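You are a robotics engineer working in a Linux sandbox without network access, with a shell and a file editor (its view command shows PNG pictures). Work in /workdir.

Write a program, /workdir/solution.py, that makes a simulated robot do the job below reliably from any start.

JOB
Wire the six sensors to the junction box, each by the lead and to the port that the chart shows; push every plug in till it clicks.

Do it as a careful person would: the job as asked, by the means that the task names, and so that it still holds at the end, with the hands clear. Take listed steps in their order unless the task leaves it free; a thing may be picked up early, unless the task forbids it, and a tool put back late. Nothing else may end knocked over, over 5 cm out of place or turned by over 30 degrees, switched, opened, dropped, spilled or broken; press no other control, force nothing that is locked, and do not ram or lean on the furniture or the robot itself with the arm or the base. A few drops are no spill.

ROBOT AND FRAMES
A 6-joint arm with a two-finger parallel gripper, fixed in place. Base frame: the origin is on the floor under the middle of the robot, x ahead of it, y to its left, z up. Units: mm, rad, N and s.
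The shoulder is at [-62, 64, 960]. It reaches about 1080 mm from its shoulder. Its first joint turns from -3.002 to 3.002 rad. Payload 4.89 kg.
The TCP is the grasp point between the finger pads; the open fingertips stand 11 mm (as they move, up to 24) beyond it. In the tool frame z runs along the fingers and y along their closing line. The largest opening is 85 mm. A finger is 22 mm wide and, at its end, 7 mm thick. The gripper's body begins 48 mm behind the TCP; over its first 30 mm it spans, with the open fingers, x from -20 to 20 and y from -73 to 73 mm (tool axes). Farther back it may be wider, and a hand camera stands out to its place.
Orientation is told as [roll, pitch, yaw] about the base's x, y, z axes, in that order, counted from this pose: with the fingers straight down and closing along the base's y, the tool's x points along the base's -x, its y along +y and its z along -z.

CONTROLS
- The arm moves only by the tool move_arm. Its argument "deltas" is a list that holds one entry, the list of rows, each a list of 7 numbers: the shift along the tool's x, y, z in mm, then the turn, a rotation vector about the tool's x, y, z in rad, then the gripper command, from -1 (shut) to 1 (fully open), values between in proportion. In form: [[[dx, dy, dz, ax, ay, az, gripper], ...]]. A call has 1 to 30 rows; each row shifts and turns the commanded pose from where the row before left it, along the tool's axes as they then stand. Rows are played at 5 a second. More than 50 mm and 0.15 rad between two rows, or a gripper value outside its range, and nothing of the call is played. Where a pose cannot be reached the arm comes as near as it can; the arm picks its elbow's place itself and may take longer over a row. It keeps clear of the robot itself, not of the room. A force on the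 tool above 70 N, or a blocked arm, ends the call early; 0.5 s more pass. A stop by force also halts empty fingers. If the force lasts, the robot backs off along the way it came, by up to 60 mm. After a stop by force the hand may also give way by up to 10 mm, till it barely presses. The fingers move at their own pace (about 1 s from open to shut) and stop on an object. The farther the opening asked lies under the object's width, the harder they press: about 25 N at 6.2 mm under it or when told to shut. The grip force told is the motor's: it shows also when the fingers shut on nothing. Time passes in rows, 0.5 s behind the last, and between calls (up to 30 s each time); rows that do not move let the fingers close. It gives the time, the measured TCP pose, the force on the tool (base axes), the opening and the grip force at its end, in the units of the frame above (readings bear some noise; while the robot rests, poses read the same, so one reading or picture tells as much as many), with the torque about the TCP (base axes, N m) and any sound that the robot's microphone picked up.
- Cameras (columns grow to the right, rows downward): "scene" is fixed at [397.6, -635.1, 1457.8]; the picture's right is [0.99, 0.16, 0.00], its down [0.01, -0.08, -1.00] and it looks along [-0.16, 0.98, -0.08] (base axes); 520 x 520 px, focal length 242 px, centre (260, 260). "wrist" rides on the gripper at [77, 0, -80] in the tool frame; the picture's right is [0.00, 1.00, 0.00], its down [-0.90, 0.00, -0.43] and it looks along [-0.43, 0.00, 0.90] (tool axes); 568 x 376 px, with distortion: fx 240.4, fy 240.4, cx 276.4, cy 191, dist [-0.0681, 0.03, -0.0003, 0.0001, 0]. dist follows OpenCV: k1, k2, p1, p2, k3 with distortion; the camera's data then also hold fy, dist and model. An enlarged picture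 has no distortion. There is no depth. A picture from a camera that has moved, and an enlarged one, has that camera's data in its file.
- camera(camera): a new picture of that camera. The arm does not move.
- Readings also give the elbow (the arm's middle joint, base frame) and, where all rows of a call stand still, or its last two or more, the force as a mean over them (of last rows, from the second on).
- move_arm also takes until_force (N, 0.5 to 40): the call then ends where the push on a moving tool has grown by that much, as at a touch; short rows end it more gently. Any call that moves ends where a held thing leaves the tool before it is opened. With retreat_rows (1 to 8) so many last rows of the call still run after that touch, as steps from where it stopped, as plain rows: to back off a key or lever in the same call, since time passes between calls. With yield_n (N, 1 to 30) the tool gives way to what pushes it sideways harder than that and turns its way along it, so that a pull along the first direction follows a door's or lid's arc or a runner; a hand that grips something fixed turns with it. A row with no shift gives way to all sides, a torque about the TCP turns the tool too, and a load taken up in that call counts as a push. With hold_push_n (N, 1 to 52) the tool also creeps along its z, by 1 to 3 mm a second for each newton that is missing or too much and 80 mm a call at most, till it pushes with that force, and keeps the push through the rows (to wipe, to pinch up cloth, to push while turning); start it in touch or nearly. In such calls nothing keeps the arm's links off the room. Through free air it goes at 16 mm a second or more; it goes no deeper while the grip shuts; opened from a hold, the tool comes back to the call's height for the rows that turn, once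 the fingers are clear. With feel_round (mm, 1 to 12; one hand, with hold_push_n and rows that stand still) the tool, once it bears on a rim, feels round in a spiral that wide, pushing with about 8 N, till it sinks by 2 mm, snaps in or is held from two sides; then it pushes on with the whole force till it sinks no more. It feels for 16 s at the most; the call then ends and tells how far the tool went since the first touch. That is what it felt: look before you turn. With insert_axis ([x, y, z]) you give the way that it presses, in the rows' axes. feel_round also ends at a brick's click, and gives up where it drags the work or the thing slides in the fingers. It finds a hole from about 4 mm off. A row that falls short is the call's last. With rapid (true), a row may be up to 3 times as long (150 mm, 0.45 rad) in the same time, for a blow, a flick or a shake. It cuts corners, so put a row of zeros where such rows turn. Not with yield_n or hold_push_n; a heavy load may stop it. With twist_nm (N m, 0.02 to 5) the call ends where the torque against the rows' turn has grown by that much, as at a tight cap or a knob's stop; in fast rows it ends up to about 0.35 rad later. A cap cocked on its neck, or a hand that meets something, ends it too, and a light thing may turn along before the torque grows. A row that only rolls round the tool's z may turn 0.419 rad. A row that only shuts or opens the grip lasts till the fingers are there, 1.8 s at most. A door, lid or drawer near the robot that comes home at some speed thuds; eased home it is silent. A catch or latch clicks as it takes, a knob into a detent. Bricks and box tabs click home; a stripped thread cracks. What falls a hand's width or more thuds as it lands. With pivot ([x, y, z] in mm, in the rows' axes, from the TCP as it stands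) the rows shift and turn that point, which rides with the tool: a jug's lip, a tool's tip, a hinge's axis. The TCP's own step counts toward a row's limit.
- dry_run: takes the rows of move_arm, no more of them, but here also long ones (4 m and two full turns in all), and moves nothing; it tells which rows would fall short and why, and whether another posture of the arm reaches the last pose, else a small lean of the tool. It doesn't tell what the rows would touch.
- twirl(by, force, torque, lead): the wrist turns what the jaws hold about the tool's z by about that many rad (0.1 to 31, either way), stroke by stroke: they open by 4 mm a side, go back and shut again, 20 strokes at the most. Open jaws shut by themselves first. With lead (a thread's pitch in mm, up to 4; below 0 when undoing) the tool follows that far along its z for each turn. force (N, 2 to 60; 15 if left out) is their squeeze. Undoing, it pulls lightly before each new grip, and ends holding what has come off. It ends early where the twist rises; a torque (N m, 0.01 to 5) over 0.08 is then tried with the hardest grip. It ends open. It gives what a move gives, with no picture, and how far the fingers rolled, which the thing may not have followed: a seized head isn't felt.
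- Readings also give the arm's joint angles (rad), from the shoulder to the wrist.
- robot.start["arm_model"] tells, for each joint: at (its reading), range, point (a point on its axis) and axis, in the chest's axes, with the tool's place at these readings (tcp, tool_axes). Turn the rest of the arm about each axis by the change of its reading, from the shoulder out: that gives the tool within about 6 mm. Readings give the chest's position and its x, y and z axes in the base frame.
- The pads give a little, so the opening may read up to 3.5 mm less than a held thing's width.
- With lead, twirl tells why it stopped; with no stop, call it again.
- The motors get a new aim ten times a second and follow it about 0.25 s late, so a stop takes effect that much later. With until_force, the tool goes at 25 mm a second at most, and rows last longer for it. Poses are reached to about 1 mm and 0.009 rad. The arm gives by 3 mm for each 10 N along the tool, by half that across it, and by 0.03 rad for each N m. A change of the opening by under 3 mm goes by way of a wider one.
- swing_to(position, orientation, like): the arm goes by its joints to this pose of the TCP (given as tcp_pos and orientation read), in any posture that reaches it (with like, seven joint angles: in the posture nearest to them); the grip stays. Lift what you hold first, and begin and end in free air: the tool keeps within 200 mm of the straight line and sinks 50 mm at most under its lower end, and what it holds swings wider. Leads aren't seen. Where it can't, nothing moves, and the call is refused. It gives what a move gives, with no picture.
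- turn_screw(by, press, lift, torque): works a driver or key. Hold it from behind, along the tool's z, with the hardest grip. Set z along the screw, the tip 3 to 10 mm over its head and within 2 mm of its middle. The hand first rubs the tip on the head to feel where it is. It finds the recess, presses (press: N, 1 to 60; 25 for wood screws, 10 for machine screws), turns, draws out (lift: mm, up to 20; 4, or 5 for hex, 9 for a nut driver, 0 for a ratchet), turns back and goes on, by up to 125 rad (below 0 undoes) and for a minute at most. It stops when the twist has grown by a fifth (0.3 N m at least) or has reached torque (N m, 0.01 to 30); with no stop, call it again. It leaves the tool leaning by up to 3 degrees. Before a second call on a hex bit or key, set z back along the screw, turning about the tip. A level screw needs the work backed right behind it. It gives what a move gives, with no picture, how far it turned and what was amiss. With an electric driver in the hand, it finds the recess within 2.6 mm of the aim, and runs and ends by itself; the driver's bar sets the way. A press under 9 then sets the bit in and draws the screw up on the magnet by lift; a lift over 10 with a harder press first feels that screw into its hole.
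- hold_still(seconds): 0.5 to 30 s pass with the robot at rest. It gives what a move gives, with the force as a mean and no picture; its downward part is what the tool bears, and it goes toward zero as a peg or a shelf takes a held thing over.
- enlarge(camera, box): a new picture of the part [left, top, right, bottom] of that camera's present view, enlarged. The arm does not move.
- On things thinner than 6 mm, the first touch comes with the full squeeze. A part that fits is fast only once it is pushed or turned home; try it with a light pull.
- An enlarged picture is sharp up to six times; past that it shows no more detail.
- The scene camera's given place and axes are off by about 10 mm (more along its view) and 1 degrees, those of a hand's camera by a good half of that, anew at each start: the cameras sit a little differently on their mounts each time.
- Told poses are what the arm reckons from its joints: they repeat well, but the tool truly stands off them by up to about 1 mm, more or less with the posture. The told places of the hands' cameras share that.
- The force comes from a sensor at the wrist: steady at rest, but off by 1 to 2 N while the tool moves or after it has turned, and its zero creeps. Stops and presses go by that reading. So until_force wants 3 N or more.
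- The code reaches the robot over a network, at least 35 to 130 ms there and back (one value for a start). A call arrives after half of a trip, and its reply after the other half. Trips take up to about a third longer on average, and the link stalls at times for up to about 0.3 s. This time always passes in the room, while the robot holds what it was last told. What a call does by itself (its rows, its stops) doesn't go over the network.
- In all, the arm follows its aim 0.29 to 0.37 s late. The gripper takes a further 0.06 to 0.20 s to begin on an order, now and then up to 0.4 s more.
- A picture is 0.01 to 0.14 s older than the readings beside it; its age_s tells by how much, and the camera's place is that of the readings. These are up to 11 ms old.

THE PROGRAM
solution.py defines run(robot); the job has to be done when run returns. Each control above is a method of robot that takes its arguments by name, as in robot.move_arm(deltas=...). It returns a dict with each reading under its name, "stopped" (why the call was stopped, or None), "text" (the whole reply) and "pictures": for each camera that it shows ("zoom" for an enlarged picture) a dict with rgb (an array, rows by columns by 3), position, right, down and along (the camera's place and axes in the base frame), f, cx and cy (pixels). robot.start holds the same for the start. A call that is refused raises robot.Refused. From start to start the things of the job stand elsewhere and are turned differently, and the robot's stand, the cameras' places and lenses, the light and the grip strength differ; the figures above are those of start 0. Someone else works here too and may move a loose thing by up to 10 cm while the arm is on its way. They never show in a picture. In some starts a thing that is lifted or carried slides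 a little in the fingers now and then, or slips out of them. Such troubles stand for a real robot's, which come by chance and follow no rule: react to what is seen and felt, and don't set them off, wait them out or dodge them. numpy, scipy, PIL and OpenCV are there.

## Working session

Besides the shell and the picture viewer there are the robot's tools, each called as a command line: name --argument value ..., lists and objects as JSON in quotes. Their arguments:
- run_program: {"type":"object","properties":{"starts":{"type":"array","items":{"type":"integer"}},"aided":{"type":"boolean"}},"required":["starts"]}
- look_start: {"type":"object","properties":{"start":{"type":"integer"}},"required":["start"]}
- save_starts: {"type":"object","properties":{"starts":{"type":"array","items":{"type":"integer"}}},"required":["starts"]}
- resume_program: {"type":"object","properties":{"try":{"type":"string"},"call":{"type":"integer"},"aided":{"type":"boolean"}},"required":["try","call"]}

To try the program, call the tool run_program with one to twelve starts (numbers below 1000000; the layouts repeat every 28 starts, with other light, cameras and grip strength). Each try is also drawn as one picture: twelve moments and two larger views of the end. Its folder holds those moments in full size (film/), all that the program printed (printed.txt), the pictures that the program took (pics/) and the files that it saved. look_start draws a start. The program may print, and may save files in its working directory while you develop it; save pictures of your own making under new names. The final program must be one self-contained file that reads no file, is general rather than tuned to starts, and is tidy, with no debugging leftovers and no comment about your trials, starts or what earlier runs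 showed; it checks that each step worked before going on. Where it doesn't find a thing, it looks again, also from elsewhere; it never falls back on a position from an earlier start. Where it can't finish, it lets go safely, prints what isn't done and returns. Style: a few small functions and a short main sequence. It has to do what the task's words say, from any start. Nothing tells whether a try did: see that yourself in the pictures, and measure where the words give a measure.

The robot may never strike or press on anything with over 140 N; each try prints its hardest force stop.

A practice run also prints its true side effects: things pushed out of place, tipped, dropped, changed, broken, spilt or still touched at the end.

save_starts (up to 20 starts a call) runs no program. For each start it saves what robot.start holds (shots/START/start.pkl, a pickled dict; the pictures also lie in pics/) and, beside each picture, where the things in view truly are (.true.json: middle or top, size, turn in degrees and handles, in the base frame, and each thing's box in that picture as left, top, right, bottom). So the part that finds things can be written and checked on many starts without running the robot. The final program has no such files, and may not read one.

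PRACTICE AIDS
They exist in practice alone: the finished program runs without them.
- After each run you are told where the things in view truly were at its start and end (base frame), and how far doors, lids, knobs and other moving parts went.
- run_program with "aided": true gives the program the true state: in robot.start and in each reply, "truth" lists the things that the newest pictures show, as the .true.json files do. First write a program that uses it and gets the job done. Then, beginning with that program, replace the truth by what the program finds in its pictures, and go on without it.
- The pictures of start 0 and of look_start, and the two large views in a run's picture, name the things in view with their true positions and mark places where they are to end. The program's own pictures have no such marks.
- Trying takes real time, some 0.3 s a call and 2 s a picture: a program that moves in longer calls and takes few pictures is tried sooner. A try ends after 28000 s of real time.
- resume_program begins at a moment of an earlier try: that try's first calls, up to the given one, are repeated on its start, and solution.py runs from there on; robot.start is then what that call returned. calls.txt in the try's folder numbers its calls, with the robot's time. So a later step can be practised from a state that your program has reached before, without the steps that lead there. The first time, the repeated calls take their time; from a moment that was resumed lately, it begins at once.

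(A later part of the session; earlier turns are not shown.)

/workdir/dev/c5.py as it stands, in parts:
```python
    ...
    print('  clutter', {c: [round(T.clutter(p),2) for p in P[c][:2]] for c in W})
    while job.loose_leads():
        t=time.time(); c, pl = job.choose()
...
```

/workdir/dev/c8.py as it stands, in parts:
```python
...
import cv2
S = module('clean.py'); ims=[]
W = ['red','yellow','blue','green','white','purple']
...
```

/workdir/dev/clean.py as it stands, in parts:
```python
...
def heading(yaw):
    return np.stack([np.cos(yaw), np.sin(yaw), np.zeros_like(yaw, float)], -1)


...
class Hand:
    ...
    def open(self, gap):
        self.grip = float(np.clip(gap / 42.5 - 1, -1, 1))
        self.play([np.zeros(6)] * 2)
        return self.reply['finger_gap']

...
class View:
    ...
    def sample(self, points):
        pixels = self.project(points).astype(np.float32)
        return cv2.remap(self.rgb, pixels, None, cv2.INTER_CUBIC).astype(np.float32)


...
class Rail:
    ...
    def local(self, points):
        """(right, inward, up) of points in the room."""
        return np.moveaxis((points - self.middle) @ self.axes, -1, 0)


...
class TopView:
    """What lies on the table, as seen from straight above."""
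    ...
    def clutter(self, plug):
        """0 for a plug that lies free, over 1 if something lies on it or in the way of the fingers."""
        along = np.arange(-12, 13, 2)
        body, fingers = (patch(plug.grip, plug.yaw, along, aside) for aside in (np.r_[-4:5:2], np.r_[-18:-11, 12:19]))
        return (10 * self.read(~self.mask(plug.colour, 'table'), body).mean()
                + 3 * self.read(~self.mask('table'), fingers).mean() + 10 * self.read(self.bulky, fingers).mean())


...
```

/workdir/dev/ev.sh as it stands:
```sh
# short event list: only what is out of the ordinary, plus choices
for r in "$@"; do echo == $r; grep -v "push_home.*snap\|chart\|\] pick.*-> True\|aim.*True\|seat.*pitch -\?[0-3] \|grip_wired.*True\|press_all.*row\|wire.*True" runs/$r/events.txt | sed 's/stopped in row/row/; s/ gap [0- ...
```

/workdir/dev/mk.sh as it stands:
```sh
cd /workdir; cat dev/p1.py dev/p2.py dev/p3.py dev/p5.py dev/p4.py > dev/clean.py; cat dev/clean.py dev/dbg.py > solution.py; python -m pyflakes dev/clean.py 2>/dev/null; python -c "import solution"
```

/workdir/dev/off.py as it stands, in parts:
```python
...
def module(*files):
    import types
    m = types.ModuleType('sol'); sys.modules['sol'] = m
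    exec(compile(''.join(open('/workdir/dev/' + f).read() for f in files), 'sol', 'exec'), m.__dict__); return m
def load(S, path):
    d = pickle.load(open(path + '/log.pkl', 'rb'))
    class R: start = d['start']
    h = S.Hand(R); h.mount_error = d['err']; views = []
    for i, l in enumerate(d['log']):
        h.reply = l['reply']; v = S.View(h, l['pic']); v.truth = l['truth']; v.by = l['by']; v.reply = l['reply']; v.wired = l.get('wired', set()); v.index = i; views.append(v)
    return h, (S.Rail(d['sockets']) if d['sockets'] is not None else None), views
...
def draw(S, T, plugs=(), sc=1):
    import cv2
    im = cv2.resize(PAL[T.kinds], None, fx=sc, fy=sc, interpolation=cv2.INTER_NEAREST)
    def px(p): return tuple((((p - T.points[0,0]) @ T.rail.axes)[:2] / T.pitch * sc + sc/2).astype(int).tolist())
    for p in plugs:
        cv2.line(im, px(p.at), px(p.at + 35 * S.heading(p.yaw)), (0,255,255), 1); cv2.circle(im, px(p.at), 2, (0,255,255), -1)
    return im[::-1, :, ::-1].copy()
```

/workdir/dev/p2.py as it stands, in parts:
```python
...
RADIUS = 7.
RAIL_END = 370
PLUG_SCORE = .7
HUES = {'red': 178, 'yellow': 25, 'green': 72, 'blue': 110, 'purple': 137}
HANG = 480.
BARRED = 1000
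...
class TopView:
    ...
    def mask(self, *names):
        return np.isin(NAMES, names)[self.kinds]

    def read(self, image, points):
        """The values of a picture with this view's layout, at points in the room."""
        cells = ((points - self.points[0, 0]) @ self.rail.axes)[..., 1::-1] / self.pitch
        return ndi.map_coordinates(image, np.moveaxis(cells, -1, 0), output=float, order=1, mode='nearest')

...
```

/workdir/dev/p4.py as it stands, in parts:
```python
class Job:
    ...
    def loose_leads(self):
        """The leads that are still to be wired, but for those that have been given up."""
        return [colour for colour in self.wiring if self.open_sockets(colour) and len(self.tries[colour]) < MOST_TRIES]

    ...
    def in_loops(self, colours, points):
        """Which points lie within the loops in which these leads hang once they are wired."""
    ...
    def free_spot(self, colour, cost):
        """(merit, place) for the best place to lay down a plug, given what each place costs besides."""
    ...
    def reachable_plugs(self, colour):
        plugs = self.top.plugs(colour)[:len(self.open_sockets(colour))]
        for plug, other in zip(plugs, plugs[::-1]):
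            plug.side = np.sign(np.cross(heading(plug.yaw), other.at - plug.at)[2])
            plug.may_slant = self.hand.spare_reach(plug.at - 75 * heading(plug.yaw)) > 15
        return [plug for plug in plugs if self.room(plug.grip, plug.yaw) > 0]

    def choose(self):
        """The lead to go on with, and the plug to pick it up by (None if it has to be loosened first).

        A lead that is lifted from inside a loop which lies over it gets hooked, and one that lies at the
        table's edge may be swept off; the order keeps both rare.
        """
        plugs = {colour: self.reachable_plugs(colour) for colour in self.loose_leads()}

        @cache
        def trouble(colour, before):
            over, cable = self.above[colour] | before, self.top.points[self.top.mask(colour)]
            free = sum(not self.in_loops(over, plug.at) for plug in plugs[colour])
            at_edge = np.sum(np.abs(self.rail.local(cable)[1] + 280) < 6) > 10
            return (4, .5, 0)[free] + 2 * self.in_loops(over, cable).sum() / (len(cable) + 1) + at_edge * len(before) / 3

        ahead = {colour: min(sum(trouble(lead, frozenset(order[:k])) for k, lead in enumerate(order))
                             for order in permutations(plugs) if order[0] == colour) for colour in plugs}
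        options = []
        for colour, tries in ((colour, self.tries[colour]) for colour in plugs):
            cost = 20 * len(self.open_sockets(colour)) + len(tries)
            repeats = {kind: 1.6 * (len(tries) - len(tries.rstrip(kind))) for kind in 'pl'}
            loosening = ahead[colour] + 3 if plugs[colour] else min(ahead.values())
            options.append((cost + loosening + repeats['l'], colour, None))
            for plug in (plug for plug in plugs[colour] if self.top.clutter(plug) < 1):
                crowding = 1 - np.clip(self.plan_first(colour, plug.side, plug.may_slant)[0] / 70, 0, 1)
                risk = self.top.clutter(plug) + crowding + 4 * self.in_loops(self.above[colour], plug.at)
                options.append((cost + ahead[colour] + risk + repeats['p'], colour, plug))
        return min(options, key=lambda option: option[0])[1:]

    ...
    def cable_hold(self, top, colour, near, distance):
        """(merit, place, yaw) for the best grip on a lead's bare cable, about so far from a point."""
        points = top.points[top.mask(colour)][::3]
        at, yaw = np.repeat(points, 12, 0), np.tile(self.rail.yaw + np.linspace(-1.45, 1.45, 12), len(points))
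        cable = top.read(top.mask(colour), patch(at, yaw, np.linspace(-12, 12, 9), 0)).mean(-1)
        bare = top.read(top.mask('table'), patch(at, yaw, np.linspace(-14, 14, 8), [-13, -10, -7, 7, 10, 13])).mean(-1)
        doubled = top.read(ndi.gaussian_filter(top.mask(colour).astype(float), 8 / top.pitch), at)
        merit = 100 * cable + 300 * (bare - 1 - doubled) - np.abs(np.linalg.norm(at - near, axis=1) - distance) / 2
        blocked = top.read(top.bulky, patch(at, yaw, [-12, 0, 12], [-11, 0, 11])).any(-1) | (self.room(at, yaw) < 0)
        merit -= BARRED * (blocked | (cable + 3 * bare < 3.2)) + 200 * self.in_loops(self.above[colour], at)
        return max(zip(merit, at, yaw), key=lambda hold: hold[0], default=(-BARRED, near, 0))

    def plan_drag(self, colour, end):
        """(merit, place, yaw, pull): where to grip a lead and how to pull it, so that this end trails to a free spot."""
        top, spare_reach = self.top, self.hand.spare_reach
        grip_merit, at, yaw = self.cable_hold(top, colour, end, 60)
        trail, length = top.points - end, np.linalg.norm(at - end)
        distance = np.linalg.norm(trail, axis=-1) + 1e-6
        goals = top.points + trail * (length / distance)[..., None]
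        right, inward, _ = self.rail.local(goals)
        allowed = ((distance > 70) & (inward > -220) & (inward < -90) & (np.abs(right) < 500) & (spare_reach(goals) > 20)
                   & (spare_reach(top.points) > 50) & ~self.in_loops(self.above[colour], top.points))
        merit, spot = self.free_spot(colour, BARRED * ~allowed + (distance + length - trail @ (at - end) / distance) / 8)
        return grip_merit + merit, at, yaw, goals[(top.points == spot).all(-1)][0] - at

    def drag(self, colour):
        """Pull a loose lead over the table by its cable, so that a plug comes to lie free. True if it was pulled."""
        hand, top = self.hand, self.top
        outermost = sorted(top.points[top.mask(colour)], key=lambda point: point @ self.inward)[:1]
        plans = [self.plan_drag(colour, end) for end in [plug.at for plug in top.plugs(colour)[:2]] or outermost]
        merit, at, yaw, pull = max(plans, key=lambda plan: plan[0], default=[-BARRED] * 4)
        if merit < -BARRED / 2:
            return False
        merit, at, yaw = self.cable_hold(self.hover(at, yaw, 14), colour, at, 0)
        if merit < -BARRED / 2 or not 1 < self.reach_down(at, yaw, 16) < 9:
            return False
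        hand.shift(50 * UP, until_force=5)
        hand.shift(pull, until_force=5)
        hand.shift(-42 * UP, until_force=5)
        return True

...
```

View /workdir/o.png

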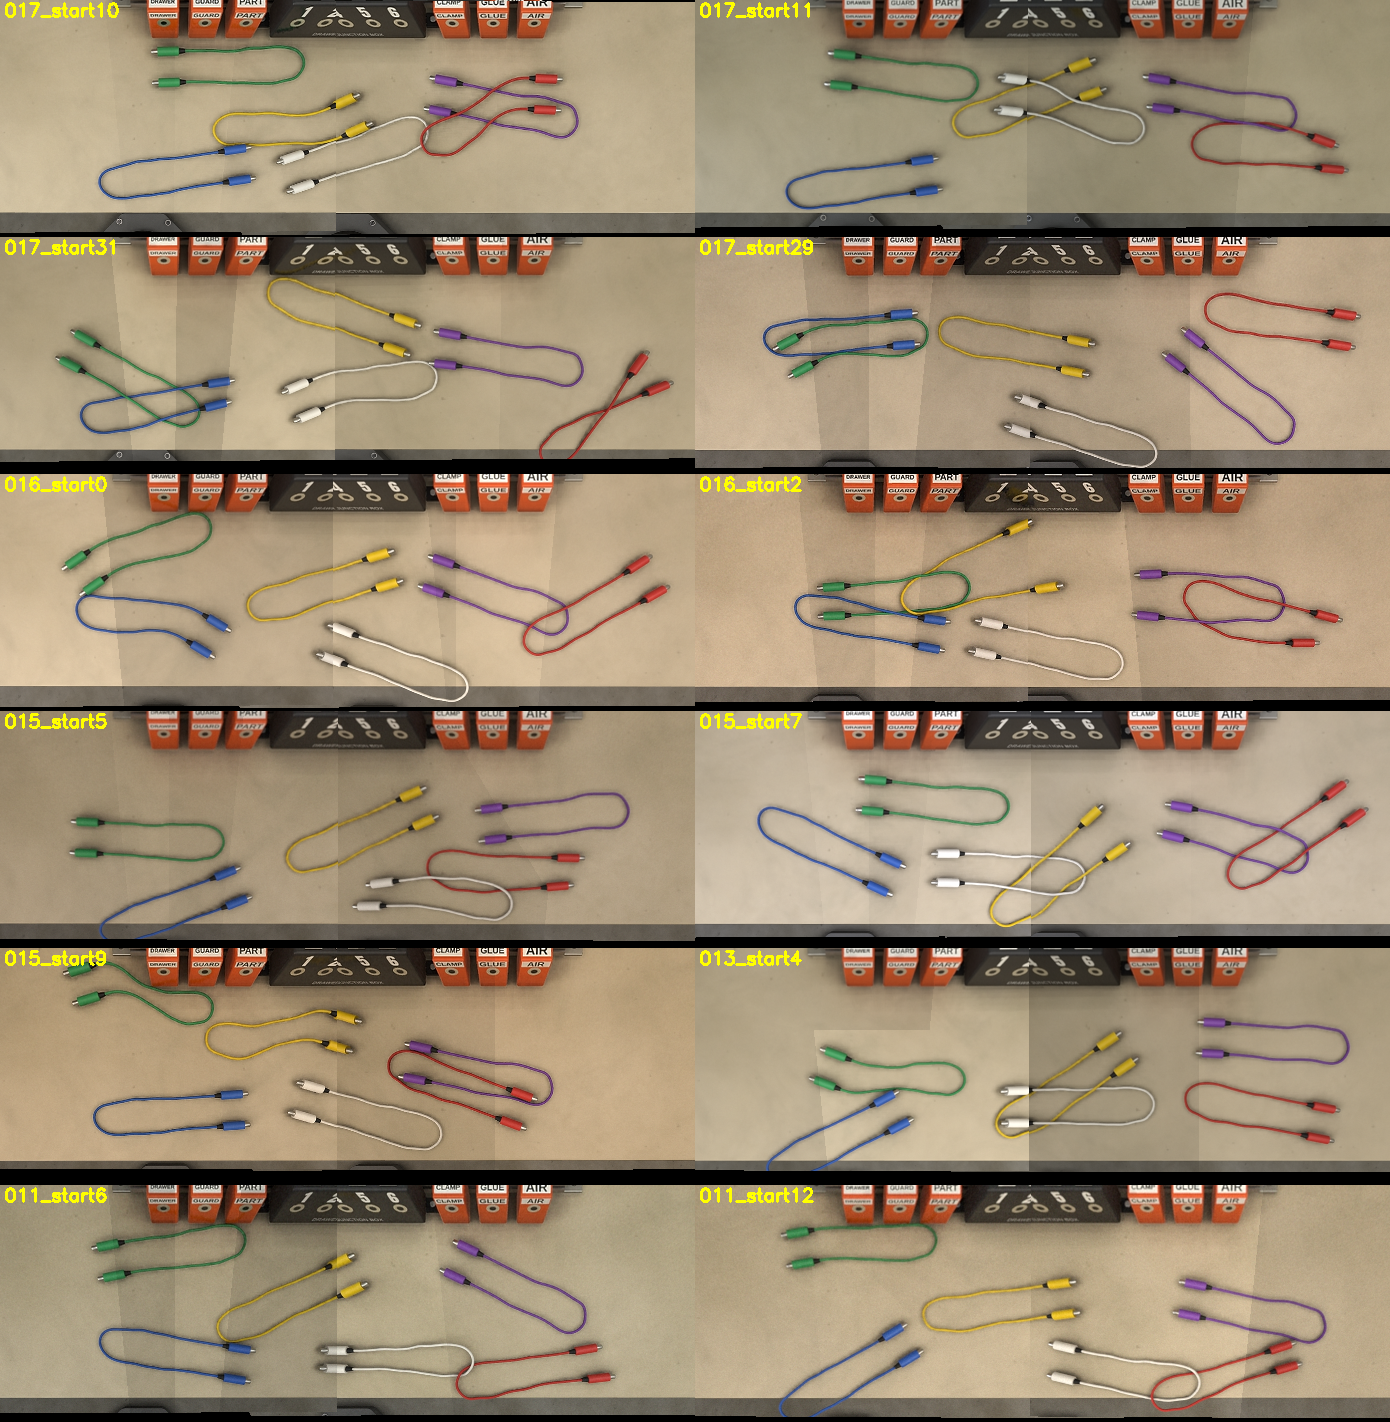

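```bash
cd /workdir && python - <<'E'
def sub(f, a, b):
    s = open(f).read(); assert s.count(a) == 1, (f, a, s.count(a)); open(f, 'w').write(s.replace(a, b))
sub('dev/p2.py', '''    def read(self, image, points):''', '''    def lead(self, colour):
        """The mask of a lead as far as it lies on the table, without specks."""
        on_table = (np.abs(self.right) < TABLE_SIDE) & (self.inward > TABLE_FRONT)
        labels = ndi.label(self.mask(colour) & on_table, np.ones((3, 3)))[0]
        return (labels > 0) & (np.bincount(labels.ravel())[labels] * self.pitch ** 2 > 60)

    def overlaps(self, colours):
        """The pairs (upper, lower) of leads that cross: the upper one shows in gaps of the lower."""
        steps = [np.int32(np.round(size / self.pitch * heading(angle)[:2]))
                 for size in (4.5, 7, 10) for angle in np.arange(0, np.pi, .2)]
        leads = {colour: self.lead(colour) for colour in colours}
        gaps = {colour: np.any([np.roll(lead, step, (0, 1)) & np.roll(lead, -step, (0, 1)) for step in steps], 0)
                for colour, lead in leads.items()}
        return {(upper, lower) for upper, lower in permutations(colours, 2)
                if np.sum(leads[upper] & gaps[lower]) > 5 + 1.5 * np.sum(leads[lower] & gaps[upper])}

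    def read(self, image, points):''')
sub('dev/p2.py', 'RAIL_END = 370\n', 'RAIL_END = 370\nTABLE_SIDE, TABLE_FRONT = 590, -288\n')
f = 'dev/p4.py'
s = open(f).read()
a = s.index("    def choose(self):"); b = s.index("        options = []\n        for colour, tries in")
s = s[:a] + '''    def trouble_ahead(self, plugs):
        """For each loose lead, given its reachable plugs, the trouble that the best order beginning with it brings.

        A lead gets hooked if it is lifted from inside a loop, it tosses up a loose one that lies on it,
        and it may be swept off while it waits at the table's edge.
        """
        cables, overlaps = {colour: self.top.points[self.top.lead(colour)] for colour in plugs}, self.top.overlaps(plugs)

        @cache
        def trouble(colour, before):
            over, cable = self.above[colour] | before, cables[colour]
            free = sum(not self.in_loops(over, plug.at) for plug in plugs[colour])
            covered = self.in_loops(over, cable).sum() / (len(cable) + 1)
            buried = any((other, colour) in overlaps for other in plugs.keys() - before)
            exposed = max(0, 1 - (self.rail.local(cable)[1].min(initial=0) - TABLE_FRONT) / 50)
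            return (4, .5, 0)[free] + 2 * covered + 1.5 * buried + exposed * len(before) / 3

        return {colour: min(sum(trouble(lead, frozenset(order[:k])) for k, lead in enumerate(order))
                            for order in permutations(plugs) if order[0] == colour) for colour in plugs}

    def choose(self):
        """The lead to go on with, and the plug to pick it up by (None if it has to be loosened first)."""
        plugs = {colour: self.reachable_plugs(colour) for colour in self.loose_leads()}
        ahead, options = self.trouble_ahead(plugs), []
''' + s[b + len("        options = []\n"):]
a = s.index("    def plan_drag("); b = s.index("        merit, at, yaw, pull = max(plans")
s = s[:a] + '''    def plan_drag(self, colour, end):
        """(merit, place, yaw, pull): where to grip a lead and how to shift it, so that this end comes to a free spot."""
        top, spare_reach = self.top, self.hand.spare_reach
        grip_merit, at, yaw = self.cable_hold(top, colour, end, 60)
        pulls = top.points - end
        distance, (right, inward, _) = np.linalg.norm(pulls, axis=-1), self.rail.local(at + pulls)
        allowed = ((distance > 40) & (inward > -230) & (inward < -90) & (np.abs(right) < 500) & (spare_reach(at + pulls) > 20)
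                   & (spare_reach(top.points) > 50) & ~self.in_loops(self.above[colour], top.points))
        cable, shifts = self.rail.local(top.points[top.lead(colour)])[:2], (pulls @ self.rail.axes)[..., :2]
        overhang = np.maximum([50 - TABLE_SIDE, TABLE_FRONT + 20] - cable.min(1) - shifts,
                              cable.max(1) + shifts - [TABLE_SIDE - 50, 0]).clip(0).sum(-1)
        merit, spot = self.free_spot(colour, BARRED * ~allowed + distance / 6 + overhang / 2)
        return grip_merit + merit, at, yaw, spot - end

    def drag(self, colour):
        """Pull a loose lead over the table by its cable, so that a plug comes to lie free. True if it was pulled."""
        hand, top = self.hand, self.top
        outermost = sorted(top.points[top.lead(colour)], key=lambda point: point @ self.inward)[:1]
        ends = outermost and ([plug.at for plug in top.plugs(colour)[:2]] or outermost)
        plans = [self.plan_drag(colour, end) for end in ends]
''' + s[b:]
open(f, 'w').write(s)
sub(f, "points = top.points[top.mask(colour)][::3]", "points = top.points[top.lead(colour)][::3]")
sub('dev/c5.py', "    while job.loose_leads():", "    print('  overlaps', T.overlaps(W))\n    while job.loose_leads():")
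E
sh dev/mk.sh; python dev/c5.py 017_start{8,10,11,31,29,41} 016_start{0,2} 015_start{5,7,9} 013_start4 011_start{6,12} 2>&1 | grep -v clutter | awk '/start/{printf "\n%s:",$1; next} /overlaps/{printf "%s\n    ", $0; next} {printf " %s%s%s", $1, ($2=="None"?"(DRAG)":""), (/BURIED/?"(BURIED)":"")}'; echo; python dev/c6.py 016_start8:16:red 016_start10:16:green 016_start0:16:red 016_start1:16:red 016_start2:16:red 016_start13:16:red 015_start7:16:red 015_start3:16:red 015_start2:76:yellow 017_start10:167:white
```

```text
017_start8:  overlaps set()
     red(DRAG) purple white blue yellow green
017_start10:  overlaps {('red', 'purple')}
     green(DRAG) blue red white yellow(DRAG) purple(DRAG)
017_start11:  overlaps {('red', 'purple'), ('white', 'yellow')}
     yellow purple white blue green red
017_start31:  overlaps {('blue', 'green')}
     red(DRAG) purple white blue yellow green
017_start29:  overlaps set()
     red(DRAG) purple white yellow green blue(DRAG)
017_start41:  overlaps set()
     red(DRAG) white purple blue yellow green
016_start0:  overlaps {('red', 'purple')}
     red(DRAG) purple white yellow blue green
016_start2:  overlaps {('green', 'yellow')}
     red(DRAG) purple white green blue yellow(DRAG)
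015_start5:  overlaps {('white', 'red')}
     blue yellow purple white green red
015_start7:  overlaps {('red', 'purple')}
     red(DRAG) yellow purple blue white(DRAG) green(DRAG)
015_start9:  overlaps set()
     yellow red purple white green blue(DRAG)
013_start4:  overlaps set()
     yellow white blue green red purple
011_start6:  overlaps set()
     yellow red purple white blue green
011_start12:  overlaps set()
     white yellow blue red green purple
016_start8:16:red clutter [0.0, 0.0] merits [82, 66] 0.3s
016_start10:16:green clutter [0.0, 0.0] merits [10, 20] 0.3s
016_start0:16:red clutter [0.0, 0.0] merits [70, 49] 0.3s
016_start1:16:red clutter [0.0, 0.0] merits [57, 47] 0.3s
016_start2:16:red clutter [0.0, 0.0] merits [22, 45] 0.3s
016_start13:16:red clutter [0.0, 0.0] merits [78, 88] 0.3s
015_start7:16:red clutter [0.0, 0.0] merits [4, 7] 0.3s
015_start3:16:red clutter [0.0, 0.0] merits [-4, -1] 0.3s
015_start2:76:yellow clutter [0.49, 0.0] merits [-13, -44] 0.5s
017_start10:167:white clutter [2.85, 4.26] merits [47, 36] 0.4s
```

View /workdir/o.png

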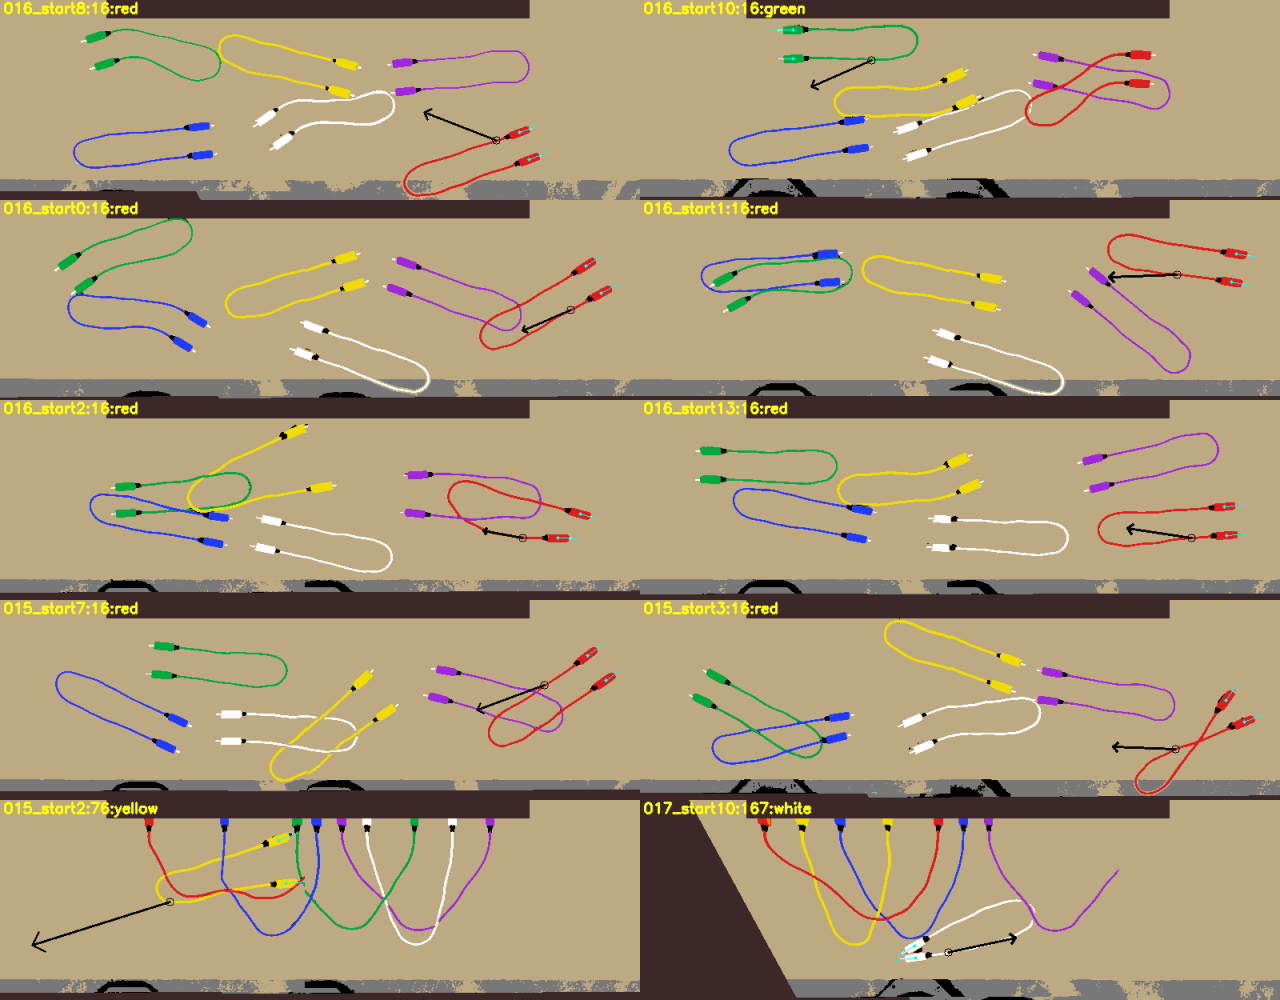

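run_program --starts '[38,30,35,37,32,34]'

```text
start 38: the program ran to its end; ended at 1230 s after 467 calls; force stops 0; side effects: none; picture: runs/018_start38/film.png
truly, at the start (base frame, mm): red sensor lead middle [622.0, 500.0, 747.0]; red sensor plug middle [737.0, 516.0, 747.0], turned 88.0 degrees; red sensor plug middle [739.0, 565.0, 747.0], turned 96.0 degrees; yellow sensor lead middle [301.0, 484.0, 743.0]; yellow sensor plug middle [436.0, 484.0, 747.0], turned -66.0 degrees; yellow sensor plug middle [415.0, 530.0, 747.0], turned -66.0 degrees; blue sensor lead middle [114.0, 407.0, 743.0]; blue sensor plug middle [245.0, 402.0, 747.0], turned 99.0 degrees; blue sensor plug middle [238.0, 451.0, 747.0], turned -82.0 degrees; green sensor lead middle [260.0, 588.0, 743.0]; green sensor plug middle [132.0, 559.0, 747.0], turned -89.0 degrees; green sensor plug middle [131.0, 609.0, 747.0], turned -89.0 degrees; white sensor lead middle [461.0, 457.0, 743.0]; white sensor plug middle [347.0, 392.0, 747.0], turned -72.0 degrees; white sensor plug middle [331.0, 439.0, 747.0], turned -71.0 degrees; purple sensor lead middle [701.0, 513.0, 743.0]
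truly, at the end (base frame, mm): red sensor lead middle [272.0, 513.0, 769.0]; red sensor plug middle [400.0, 616.0, 785.0], turned 61.0 degrees; red sensor plug middle [125.0, 616.0, 785.0], turned 178.0 degrees; yellow sensor lead middle [251.0, 494.0, 760.0]; yellow sensor plug middle [320.0, 616.0, 785.0], turned 60.0 degrees; yellow sensor plug middle [185.0, 616.0, 785.0], turned 179.0 degrees; blue sensor lead middle [334.0, 498.0, 761.0]; blue sensor plug middle [440.0, 616.0, 785.0], turned -138.0 degrees; blue sensor plug middle [245.0, 616.0, 785.0], turned 179.0 degrees; green sensor lead middle [470.0, 505.0, 765.0]; green sensor plug middle [360.0, 616.0, 785.0], turned -127.0 degrees; green sensor plug middle [595.0, 616.0, 785.0], turned -180.0 degrees; white sensor lead middle [576.0, 497.0, 773.0]; white sensor plug middle [655.0, 616.0, 785.0], turned -180.0 degrees; white sensor plug middle [520.0, 616.0, 785.0], turned -180.0 degrees; purple sensor lead middle [596.0, 504.0, 760.0]
wired 12 steps 15 drag 2 fail 1 unplug 0 feel 0 pops 0 thuds 0

start 30: the program ran to its end; ended at 1283 s after 599 calls; force stops 0; side effects: none; picture: runs/018_start30/film.png
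truly, at the start (base frame, mm): red sensor lead middle [734.0, 523.0, 743.0]; red sensor plug middle [839.0, 471.0, 747.0], turned -90.0 degrees; yellow sensor lead middle [282.0, 567.0, 744.0]; yellow sensor plug middle [428.0, 560.0, 747.0], turned 100.0 degrees; yellow sensor plug middle [379.0, 657.0, 747.0], turned 114.0 degrees; blue sensor lead middle [114.0, 510.0, 743.0]; blue sensor plug middle [236.0, 463.0, 747.0], turned 80.0 degrees; blue sensor plug middle [245.0, 508.0, 747.0], turned -91.0 degrees; green sensor lead middle [212.0, 550.0, 744.0]; green sensor plug middle [85.0, 514.0, 747.0], turned 92.0 degrees; green sensor plug middle [84.0, 561.0, 747.0], turned 94.0 degrees; white sensor lead middle [457.0, 451.0, 743.0]; white sensor plug middle [326.0, 453.0, 747.0], turned -103.0 degrees; white sensor plug middle [336.0, 502.0, 747.0], turned -102.0 degrees; purple sensor lead middle [721.0, 542.0, 744.0]; purple sensor plug middle [590.0, 514.0, 747.0], turned -3.0 degrees
truly, at the end (base frame, mm): red sensor lead middle [712.0, 491.0, 745.0]; yellow sensor lead middle [168.0, 616.0, 743.0]; yellow sensor plug middle [248.0, 512.0, 747.0], turned -116.0 degrees; yellow sensor plug middle [316.0, 614.0, 747.0], turned 87.0 degrees; blue sensor lead middle [355.0, 553.0, 765.0]; blue sensor plug middle [440.0, 666.0, 785.0], turned 153.0 degrees; blue sensor plug middle [245.0, 666.0, 785.0], turned 180.0 degrees; green sensor lead middle [477.0, 554.0, 762.0]; green sensor plug middle [360.0, 666.0, 785.0], turned -4.0 degrees; green sensor plug middle [595.0, 666.0, 785.0], turned -169.0 degrees; white sensor lead middle [594.0, 543.0, 761.0]; white sensor plug middle [520.0, 666.0, 785.0], turned 0.0 degrees; purple sensor lead middle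 [600.0, 554.0, 761.0]; purple sensor plug middle [480.0, 666.0, 785.0], turned -1.0 degrees
Not done: 2 of the plugs of the red lead could not be put in.
Not done: 2 of the plugs of the yellow lead could not be put in.
wired 8 steps 31 drag 8 fail 18 unplug 1 feel 0 pops 1 thuds 0

start 35: the program ran to its end; ended at 1178 s after 451 calls; force stops 0; side effects: none; picture: runs/018_start35/film.png
truly, at the start (base frame, mm): red sensor lead middle [750.0, 519.0, 745.0]; red sensor plug middle [871.0, 570.0, 747.0], turned -52.0 degrees; red sensor plug middle [841.0, 614.0, 747.0], turned -53.0 degrees; yellow sensor lead middle [369.0, 464.0, 744.0]; yellow sensor plug middle [490.0, 516.0, 747.0], turned 42.0 degrees; yellow sensor plug middle [448.0, 573.0, 747.0], turned -47.0 degrees; blue sensor lead middle [-3.0, 534.0, 743.0]; blue sensor plug middle [104.0, 457.0, 747.0], turned 66.0 degrees; blue sensor plug middle [125.0, 502.0, 747.0], turned 66.0 degrees; green sensor lead middle [226.0, 595.0, 743.0]; green sensor plug middle [96.0, 582.0, 747.0], turned -96.0 degrees; green sensor plug middle [100.0, 631.0, 747.0], turned -96.0 degrees; white sensor lead middle [345.0, 482.0, 744.0]; white sensor plug middle [217.0, 466.0, 747.0], turned -91.0 degrees; white sensor plug middle [217.0, 513.0, 747.0], turned -90.0 degrees; purple sensor lead middle [712.0, 531.0, 744.0]
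truly, at the end (base frame, mm): red sensor lead middle [214.0, 561.0, 766.0]; red sensor plug middle [350.0, 666.0, 785.0], turned 172.0 degrees; red sensor plug middle [75.0, 666.0, 785.0], turned 179.0 degrees; yellow sensor lead middle [204.0, 543.0, 759.0]; yellow sensor plug middle [270.0, 666.0, 785.0], turned 1.0 degrees; yellow sensor plug middle [135.0, 666.0, 785.0], turned -143.0 degrees; blue sensor lead middle [291.0, 548.0, 761.0]; blue sensor plug middle [390.0, 666.0, 785.0], turned 20.0 degrees; blue sensor plug middle [195.0, 666.0, 785.0], turned 168.0 degrees; green sensor lead middle [426.0, 554.0, 760.0]; green sensor plug middle [310.0, 666.0, 785.0], turned -161.0 degrees; green sensor plug middle [545.0, 666.0, 785.0], turned -179.0 degrees; white sensor lead middle [530.0, 547.0, 770.0]; white sensor plug middle [605.0, 666.0, 785.0], turned -133.0 degrees; white sensor plug middle [470.0, 666.0, 785.0], turned 180.0 degrees; purple sensor lead middle [547.0, 558.0, 765.0]
wired 12 steps 14 drag 2 fail 0 unplug 0 feel 0 pops 0 thuds 0

start 37: the program ran to its end; ended at 1105 s after 433 calls; force stops 0; side effects: none; picture: runs/018_start37/film.png
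truly, at the start (base frame, mm): red sensor lead middle [471.0, 528.0, 743.0]; red sensor plug middle [583.0, 460.0, 747.0], turned 70.0 degrees; red sensor plug middle [601.0, 507.0, 747.0], turned 70.0 degrees; yellow sensor lead middle [186.0, 604.0, 743.0]; yellow sensor plug middle [304.0, 583.0, 747.0], turned -107.0 degrees; yellow sensor plug middle [318.0, 631.0, 747.0], turned -107.0 degrees; blue sensor lead middle [6.0, 472.0, 743.0]; blue sensor plug middle [136.0, 457.0, 747.0], turned 94.0 degrees; blue sensor plug middle [133.0, 506.0, 747.0], turned 95.0 degrees; green sensor lead middle [16.0, 667.0, 743.0]; green sensor plug middle [-97.0, 661.0, 747.0], turned -73.0 degrees; green sensor plug middle [-111.0, 709.0, 747.0], turned -73.0 degrees; white sensor lead middle [380.0, 460.0, 743.0]; white sensor plug middle [250.0, 471.0, 747.0], turned -106.0 degrees; white sensor plug middle [263.0, 519.0, 747.0], turned -106.0 degrees; purple sensor lead middle [561.0, 531.0, 743.0]
truly, at the end (base frame, mm): red sensor lead middle [163.0, 561.0, 763.0]; red sensor plug middle [300.0, 666.0, 785.0], turned 163.0 degrees; red sensor plug middle [25.0, 666.0, 785.0], turned 180.0 degrees; yellow sensor lead middle [176.0, 549.0, 758.0]; yellow sensor plug middle [220.0, 666.0, 785.0], turned 172.0 degrees; yellow sensor plug middle [85.0, 666.0, 785.0], turned 7.0 degrees; blue sensor lead middle [240.0, 552.0, 770.0]; blue sensor plug middle [145.0, 666.0, 785.0], turned 0.0 degrees; blue sensor plug middle [340.0, 666.0, 785.0], turned 14.0 degrees; green sensor lead middle [361.0, 559.0, 764.0]; green sensor plug middle [260.0, 666.0, 785.0], turned -137.0 degrees; green sensor plug middle [495.0, 666.0, 785.0], turned -178.0 degrees; white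 sensor lead middle [493.0, 543.0, 760.0]; white sensor plug middle [420.0, 666.0, 785.0], turned 0.0 degrees; white sensor plug middle [555.0, 666.0, 785.0], turned -174.0 degrees; purple sensor lead middle [496.0, 554.0, 760.0]
wired 12 steps 13 drag 1 fail 0 unplug 0 feel 0 pops 0 thuds 0

start 32: the program ran to its end; ended at 1154 s after 454 calls; force stops 0; side effects: none; picture: runs/018_start32/film.png
truly, at the start (base frame, mm): red sensor lead middle [691.0, 535.0, 743.0]; red sensor plug middle [813.0, 487.0, 747.0], turned 80.0 degrees; red sensor plug middle [823.0, 536.0, 747.0], turned 80.0 degrees; yellow sensor lead middle [382.0, 549.0, 743.0]; yellow sensor plug middle [503.0, 601.0, 747.0], turned 41.0 degrees; yellow sensor plug middle [476.0, 642.0, 747.0], turned -56.0 degrees; blue sensor lead middle [12.0, 468.0, 742.0]; blue sensor plug middle [139.0, 505.0, 747.0], turned -62.0 degrees; blue sensor plug middle [115.0, 550.0, 747.0], turned -62.0 degrees; green sensor lead middle [154.0, 582.0, 743.0]; green sensor plug middle [20.0, 574.0, 747.0], turned -111.0 degrees; green sensor plug middle [37.0, 621.0, 747.0], turned -111.0 degrees; white sensor lead middle [458.0, 538.0, 743.0]; white sensor plug middle [330.0, 511.0, 747.0], turned 81.0 degrees; white sensor plug middle [329.0, 563.0, 747.0], turned -88.0 degrees; purple sensor lead middle [775.0, 640.0, 743.0]
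truly, at the end (base frame, mm): red sensor lead middle [215.0, 611.0, 764.0]; red sensor plug middle [350.0, 716.0, 785.0], turned 87.0 degrees; red sensor plug middle [75.0, 716.0, 785.0], turned -179.0 degrees; yellow sensor lead middle [210.0, 594.0, 758.0]; yellow sensor plug middle [270.0, 716.0, 785.0], turned -55.0 degrees; yellow sensor plug middle [135.0, 716.0, 785.0], turned -179.0 degrees; blue sensor lead middle [293.0, 617.0, 761.0]; blue sensor plug middle [195.0, 716.0, 785.0], turned 38.0 degrees; blue sensor plug middle [390.0, 716.0, 785.0], turned 5.0 degrees; green sensor lead middle [439.0, 607.0, 760.0]; green sensor plug middle [310.0, 716.0, 785.0], turned 10.0 degrees; green sensor plug middle [545.0, 716.0, 785.0], turned 179.0 degrees; white sensor lead middle [541.0, 594.0, 757.0]; white sensor plug middle [470.0, 716.0, 785.0], turned 23.0 degrees; white sensor plug middle [605.0, 716.0, 785.0], turned 11.0 degrees; purple sensor lead middle [546.0, 603.0, 762.0]
wired 12 steps 14 drag 0 fail 3 unplug 0 feel 0 pops 0 thuds 0

start 34: the program ran to its end; ended at 1498 s after 591 calls; force stops 0; side effects: none; picture: runs/018_start34/film.png
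truly, at the start (base frame, mm): red sensor lead middle [687.0, 434.0, 744.0]; red sensor plug middle [825.0, 431.0, 747.0], turned -84.0 degrees; red sensor plug middle [804.0, 477.0, 747.0], turned 100.0 degrees; yellow sensor lead middle [301.0, 542.0, 743.0]; yellow sensor plug middle [428.0, 574.0, 747.0], turned -65.0 degrees; yellow sensor plug middle [408.0, 619.0, 747.0], turned -66.0 degrees; blue sensor lead middle [114.0, 475.0, 743.0]; blue sensor plug middle [237.0, 430.0, 747.0], turned 81.0 degrees; blue sensor plug middle [245.0, 479.0, 747.0], turned 82.0 degrees; green sensor lead middle [166.0, 642.0, 743.0]; green sensor plug middle [44.0, 596.0, 747.0], turned -79.0 degrees; green sensor plug middle [34.0, 645.0, 747.0], turned -79.0 degrees; white sensor lead middle [531.0, 460.0, 745.0]; white sensor plug middle [401.0, 447.0, 747.0], turned 89.0 degrees; white sensor plug middle [403.0, 476.0, 747.0], turned 90.0 degrees; purple sensor lead middle [721.0, 562.0, 743.0]
truly, at the end (base frame, mm): red sensor lead middle [262.0, 562.0, 761.0]; red sensor plug middle [400.0, 666.0, 785.0], turned -179.0 degrees; red sensor plug middle [125.0, 666.0, 785.0], turned -170.0 degrees; yellow sensor lead middle [253.0, 544.0, 757.0]; yellow sensor plug middle [320.0, 666.0, 785.0], turned 151.0 degrees; yellow sensor plug middle [185.0, 666.0, 785.0], turned -178.0 degrees; blue sensor lead middle [350.0, 547.0, 764.0]; blue sensor plug middle [440.0, 666.0, 785.0], turned 90.0 degrees; blue sensor plug middle [245.0, 666.0, 785.0], turned -176.0 degrees; green sensor lead middle [501.0, 566.0, 771.0]; green sensor plug middle [360.0, 666.0, 785.0], turned 1.0 degrees; green sensor plug middle [595.0, 666.0, 785.0], turned 76.0 degrees; white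 sensor lead middle [535.0, 587.0, 773.0]; white sensor plug middle [520.0, 666.0, 785.0], turned -1.0 degrees; white sensor plug middle [655.0, 666.0, 785.0], turned -180.0 degrees; purple sensor lead middle [598.0, 556.0, 758.0]
wired 12 steps 21 drag 3 fail 5 unplug 2 feel 1 pops 2 thuds 0
```

```bash
cd /workdir; sh dev/ev.sh 018_start30 | grep -v "plan \|seat" | cut -c1-130 | head -64
```

```text
== 018_start30
[v16 t40] red None
[v17 t51] drag red -> False
[v21 t62] purple +1[ 174. -100.]/92 s1.18
[v27 t150] purple +0[ 82. -140.]/59 s1.17
[v33 t194] white +1[ -82. -181.]/78 s1.09
[v39 t279] white +0[ 42. -188.]/66 s1.17
[v45 t325] green -1[-336. -167.]/91 s1.17
[v51 t424] green +0[ 77. -195.]/-67 s1.11
[v57 t471] yellow None
[v58 t484] reach_down [-110.4 -90.6 -20.8] F [-0.2 0.3 0.3] gap 14.0 row 14: F much 
[v58 t497] drag yellow -> True gap 2.3 Fmax 0.7
[v62 t507] blue +1[-184. -219.]/-102 s1.13
[v68 t592] blue +0[-236. -118.]/127 s1.09
[v69 t600] pick +0[-236. -118.]/127 s1.09 0.00 -> False
[v73 t611] blue +0[-236. -119.]/127 s1.10
[v74 t620] pick +0[-236. -119.]/127 s1.10 0.00 -> False
[v78 t630] blue None
[v78 t646] unplug [ 20.1 -70.4 18.4] F [-0.4 -0. 0.1] gap 13.3 pop None 
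[v78 t646] unplug 6 0.00 -> True gap 13.3 Fmax 0.4
[v83 t729] blue +0[-313. -180.]/109 s1.14
[v89 t778] yellow +1[ 4. -248.]/-91 s1.05
[v90 t786] pick +1[ 4. -248.]/-91 s1.05 0.00 -> False
[v94 t796] red +1[ 411. -230.]/-112 s1.15
[v95 t804] pick +1[ 411. -230.]/-112 s1.15 0.00 -> False
[v99 t815] yellow +1[ 4. -248.]/-91 s1.08
[v100 t822] pick +1[ 4. -248.]/-91 s1.08 0.00 -> False
[v104 t833] red +1[ 411. -230.]/-112 s1.15
[v105 t841] pick +1[ 411. -230.]/-112 s1.15 0.00 -> False
[v109 t852] yellow None
[v110 t865] reach_down [ -41.8 -248.1 -20.9] F [ 0.2 -0.2 0.4] gap 14.3 row 14: F much 
[v110 t882] drag yellow -> True gap 2.9 Fmax 0.8
[v114 t892] yellow +1[-208. -225.]/-137 s1.18
[v115 t901] pick +1[-208. -225.]/-137 s1.18 0.00 -> False
[v119 t912] red None
[v120 t920] drag red -> False
[v124 t930] red +1[ 411. -230.]/-112 s1.15
[v125 t939] pick +1[ 411. -230.]/-112 s1.15 0.00 -> False
[v129 t950] yellow +1[-208. -225.]/-137 s1.17
[v130 t959] pick +1[-208. -225.]/-137 s1.17 0.00 -> False
[v134 t970] red +1[ 411. -230.]/-112 s1.14
[v135 t978] pick +1[ 411. -230.]/-112 s1.14 0.00 -> False
[v139 t989] yellow None
[v140 t1000] reach_down [-249.8 -175.1 -20.7] F [-0.2 -0.3 0.2] gap 13.5 row 14: F much 
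[v140 t1012] drag yellow -> True gap 3.1 Fmax 0.7
[v144 t1021] yellow +1[-274. -228.]/-150 s1.12
[v145 t1030] pick +1[-274. -228.]/-150 s1.12 0.00 -> False
[v149 t1042] red None
[v150 t1050] drag red -> False
[v154 t1060] red +1[ 411. -230.]/-111 s1.16
[v155 t1069] pick +1[ 411. -230.]/-111 s1.16 0.00 -> False
[v159 t1079] yellow +1[-274. -228.]/-150 s1.14
[v160 t1088] pick +1[-274. -228.]/-150 s1.14 0.00 -> False
[v164 t1100] red +1[ 411. -230.]/-112 s1.16
[v165 t1108] pick +1[ 411. -230.]/-112 s1.16 0.00 -> False
[v169 t1119] yellow None
[v170 t1130] reach_down [-298.5 -181.1 -20.7] F [-0.1 -0.1 0.5] gap 14.0 row 14: F much 
[v170 t1142] drag yellow -> True gap 2.3 Fmax 0.9
[v174 t1151] red None
[v175 t1159] drag red -> False
```

```bash
cd /workdir && sh dev/ev.sh 018_start34 018_start32 | grep -v "plan " | cut -c1-130
```

```text
== 018_start34
[v16 t40] yellow +1[ 7. -109.]/-64 s1.05
[v18 t116] seat [-2. 0.4 18.1] pitch 4 clear 2.02
[v22 t133] yellow +0[-213. -136.]/41 s1.17
[v28 t179] red -1[ 385. -205.]/-81 s1.16
[v34 t277] red +0[ 20. -112.]/-75 s1.09
[v40 t322] purple -1[173. -87.]/64 s1.15
[v42 t388] seat [-2.4 0.4 17.6] pitch 4 clear 1.83
[v46 t405] purple +0[ 177. -194.]/-88 s1.17
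[v52 t455] green +1[-385. -37.]/101 s1.20
[v58 t552] green +0[ 32. -157.]/59 s1.14
[v64 t598] blue +1[-182. -253.]/-100 s1.17
[v70 t684] blue +0[-174. -109.]/57 s1.14
[v76 t725] white None
[v77 t738] reach_down [ 77. -268. -20.3] F [ 1.1 -1.3 1.6] gap 14.5 row 14: F much 
[v77 t760] drag white -> True gap 3.3 Fmax 1.6
[v81 t770] white None
[v82 t794] drag white -> True gap 3.3 Fmax 3.0
[v86 t804] white None
[v87 t818] reach_down [ 332.1 -185.3 -20.2] F [-1.2 -0.3 0.7] gap 14.5 row 14: F much 
[v87 t828] drag white -> True gap 3.3 Fmax 1.1
[v91 t839] white +1[ 312. -137.]/85 s1.13
[v93 t913] seat [-1.3 0.5 21.4] pitch 4 clear 1.84
[v97 t930] white +0[ 4. -151.]/-81 s0.97
[v98 t937] pick +0[ 4. -151.]/-81 s0.97 0.00 -> False
[v102 t947] white +0[ 4. -150.]/-80 s1.00
[v103 t954] pick +0[ 4. -150.]/-80 s1.00 0.00 -> False
[v107 t964] white None
[v107 t980] unplug [234.1 -71.1 18.1] F [-1.3 -0.6 -0.3] gap 13.2 pop None 
[v107 t980] unplug 10 0.00 -> True gap 13.2 Fmax 1.5
[v108 t1038] seat [-4.7 0.4 15.9] pitch 10 clear 1.90
[v112 t1055] white +0[ 11. -159.]/-131 s1.09
[v114 t1087] seat [ 3. 0.5 12.9] pitch -13 clear 2.33
[v114 t1094] push_home [ 99.8 -19. 14.1] F [-0.5 -1.6 -0.7] gap 13.2 row 16: F much 
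[v114 t1102] push_home [100.6 -18.9 14.9] F [ 0.2 -2.3 0.4] gap 13.2 row 3: it sank and bears again, or is held from t FEEL the to
[v114 t1121] wire white 8 None 0.00 -> False gap 13.2 Fmax 2.8
[v118 t1131] white +0[ 192. -128.]/8 s1.11
[v120 t1158] seat [-3.3 0.3 17.1] pitch 13 clear 1.80
[v120 t1158] aim 8 -> False gap 13.5 Fmax 1.6
[v120 t1176] wire white 8 None 0.00 -> False gap 13.5 Fmax 1.2
[v124 t1185] white None
[v124 t1202] unplug [233.7 -70.6 18.9] F [0.5 0.4 0.1] gap 13.5 pop None 
[v124 t1202] unplug 10 0.00 -> True gap 13.5 Fmax 0.6
[v129 t1278] white +0[ -5. -182.]/-124 s0.86
[v131 t1310] seat [ 2.3 0.5 13.9] pitch -13 clear 2.31
== 018_start32
[v16 t41] yellow +1[ 133. -132.]/-55 s1.14
[v18 t135] seat [-1.2 -0.4 18.5] pitch 5 clear 2.10
[v22 t151] yellow +0[-422. -104.]/85 s1.19
[v24 t187] seat [-0.6 -0.5 17.2] pitch -4 clear 2.21
[v28 t204] white +1[ 40. -102.]/69 s1.12
[v34 t292] white +0[ -34. -148.]/63 s1.09
[v36 t324] seat [-1. -0.5 19.2] pitch 8 clear 1.99
[v40 t340] blue +1[-232. -226.]/-61 s1.18
[v46 t433] blue +0[ -4. -178.]/-95 s1.13
[v52 t480] green +1[-333. -110.]/69 s1.19
[v58 t574] green +0[ 24. -161.]/45 s1.18
[v59 t589] carry [ 25.9 -163.7 8.1] F [-0.2 -0.1 0.4] gap 0.0 row 2: the held thing left the tool; the commande 
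[v59 t589] wire green 4 None 0.00 -> False
[v63 t598] green +0[ 24. -161.]/47 s1.20
[v69 t644] red +1[ 445. -246.]/-101 s1.17
[v75 t758] red +0[-343. -151.]/74 s1.19
[v77 t786] seat [-1.2 -0.6 18.8] pitch 9 clear 1.89
[v77 t786] aim 0 -> False gap 14.0 Fmax 1.8
[v77 t800] wire red 0 None 0.00 -> False gap 13.7 Fmax 0.8
[v81 t809] red +0[-295. -103.]/5 s1.16
[v87 t851] purple -1[ 275. -110.]/87 s1.17
[v93 t934] purple +0[ 154. -188.]/-64 s1.16
[v95 t965] seat [ 0.9 -0.4 15.4] pitch -6 clear 2.07
```

```bash
cd /workdir && cat > dev/near.py <<'E'
# usage: near.py cols run:v ... near views (photo | classes), with plugs and clutter
import sys; sys.path.insert(0,'dev')
from off import *
import cv2
S = module('clean.py'); cols = int(sys.argv[1]); ims = []; C = {}
for a in sys.argv[2:]:
    r, v = a.split(':')
    if r not in C: C[r] = load(S, 'runs/' + r)
    h, rail, V = C[r]; V = V[int(v) - 1]
    T = S.TopView([V], rail, V.tcp, (70, 70), .5)
    P = [p for c in ['red','yellow','blue','green','white','purple'] for p in T.plugs(c)]
    print(a, [(p.colour, round(p.score, 2), round(float(T.clutter(p)), 2), round(float(np.linalg.norm((p.at - V.tcp)[:2])))) for p in P], 'median', np.median(V.rgb.reshape(-1, 3), 0))
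    im = np.hstack([np.clip(V.sample(T.points), 0, 255).astype(np.uint8)[::-1, :, ::-1], draw(S, T, P)]); im = cv2.resize(im, None, fx=.8, fy=.8, interpolation=cv2.INTER_AREA)
    cv2.putText(im, a[4:], (4, 16), 0, .5, (0,255,255), 1); ims.append(im)
while len(ims) % cols: ims.append(ims[0]*0)
cv2.imwrite('o.png', np.vstack([np.hstack(ims[i:i+cols]) for i in range(0, len(ims), cols)]))
E
python dev/near.py 3 018_start30:{17,22,69,90,95,115,145} 018_start34:{98,113}
```

```text
018_start30:17 [('red', np.float64(0.74), 13.0, 74)] median [193. 180. 160.]
018_start30:22 [('purple', np.float64(1.19), 0.0, 4), ('purple', np.float64(0.91), 6.5, 69)] median [213. 201. 177.]
018_start30:69 [('yellow', np.float64(0.7), 0.0, 86), ('blue', np.float64(1.2), 6.8, 6)] median [179. 169. 147.]
018_start30:90 [('yellow', np.float64(1.04), 11.96, 8), ('white', np.float64(0.73), 8.7, 84)] median [185. 177. 156.]
018_start30:95 [('red', np.float64(1.14), 13.0, 5), ('red', np.float64(1.09), 13.0, 51)] median [201. 191. 168.]
018_start30:115 [('yellow', np.float64(1.12), 12.13, 6), ('purple', np.float64(0.84), 12.9, 82)] median [180. 172. 152.]
018_start30:145 [('blue', np.float64(0.73), 16.13, 69), ('purple', np.float64(0.75), 6.72, 16)] median [200. 192. 170.]
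018_start34:98 [] median [141. 127. 108.]
018_start34:113 [('white', np.float64(1.22), 0.0, 15)] median [149. 135. 115.]
```

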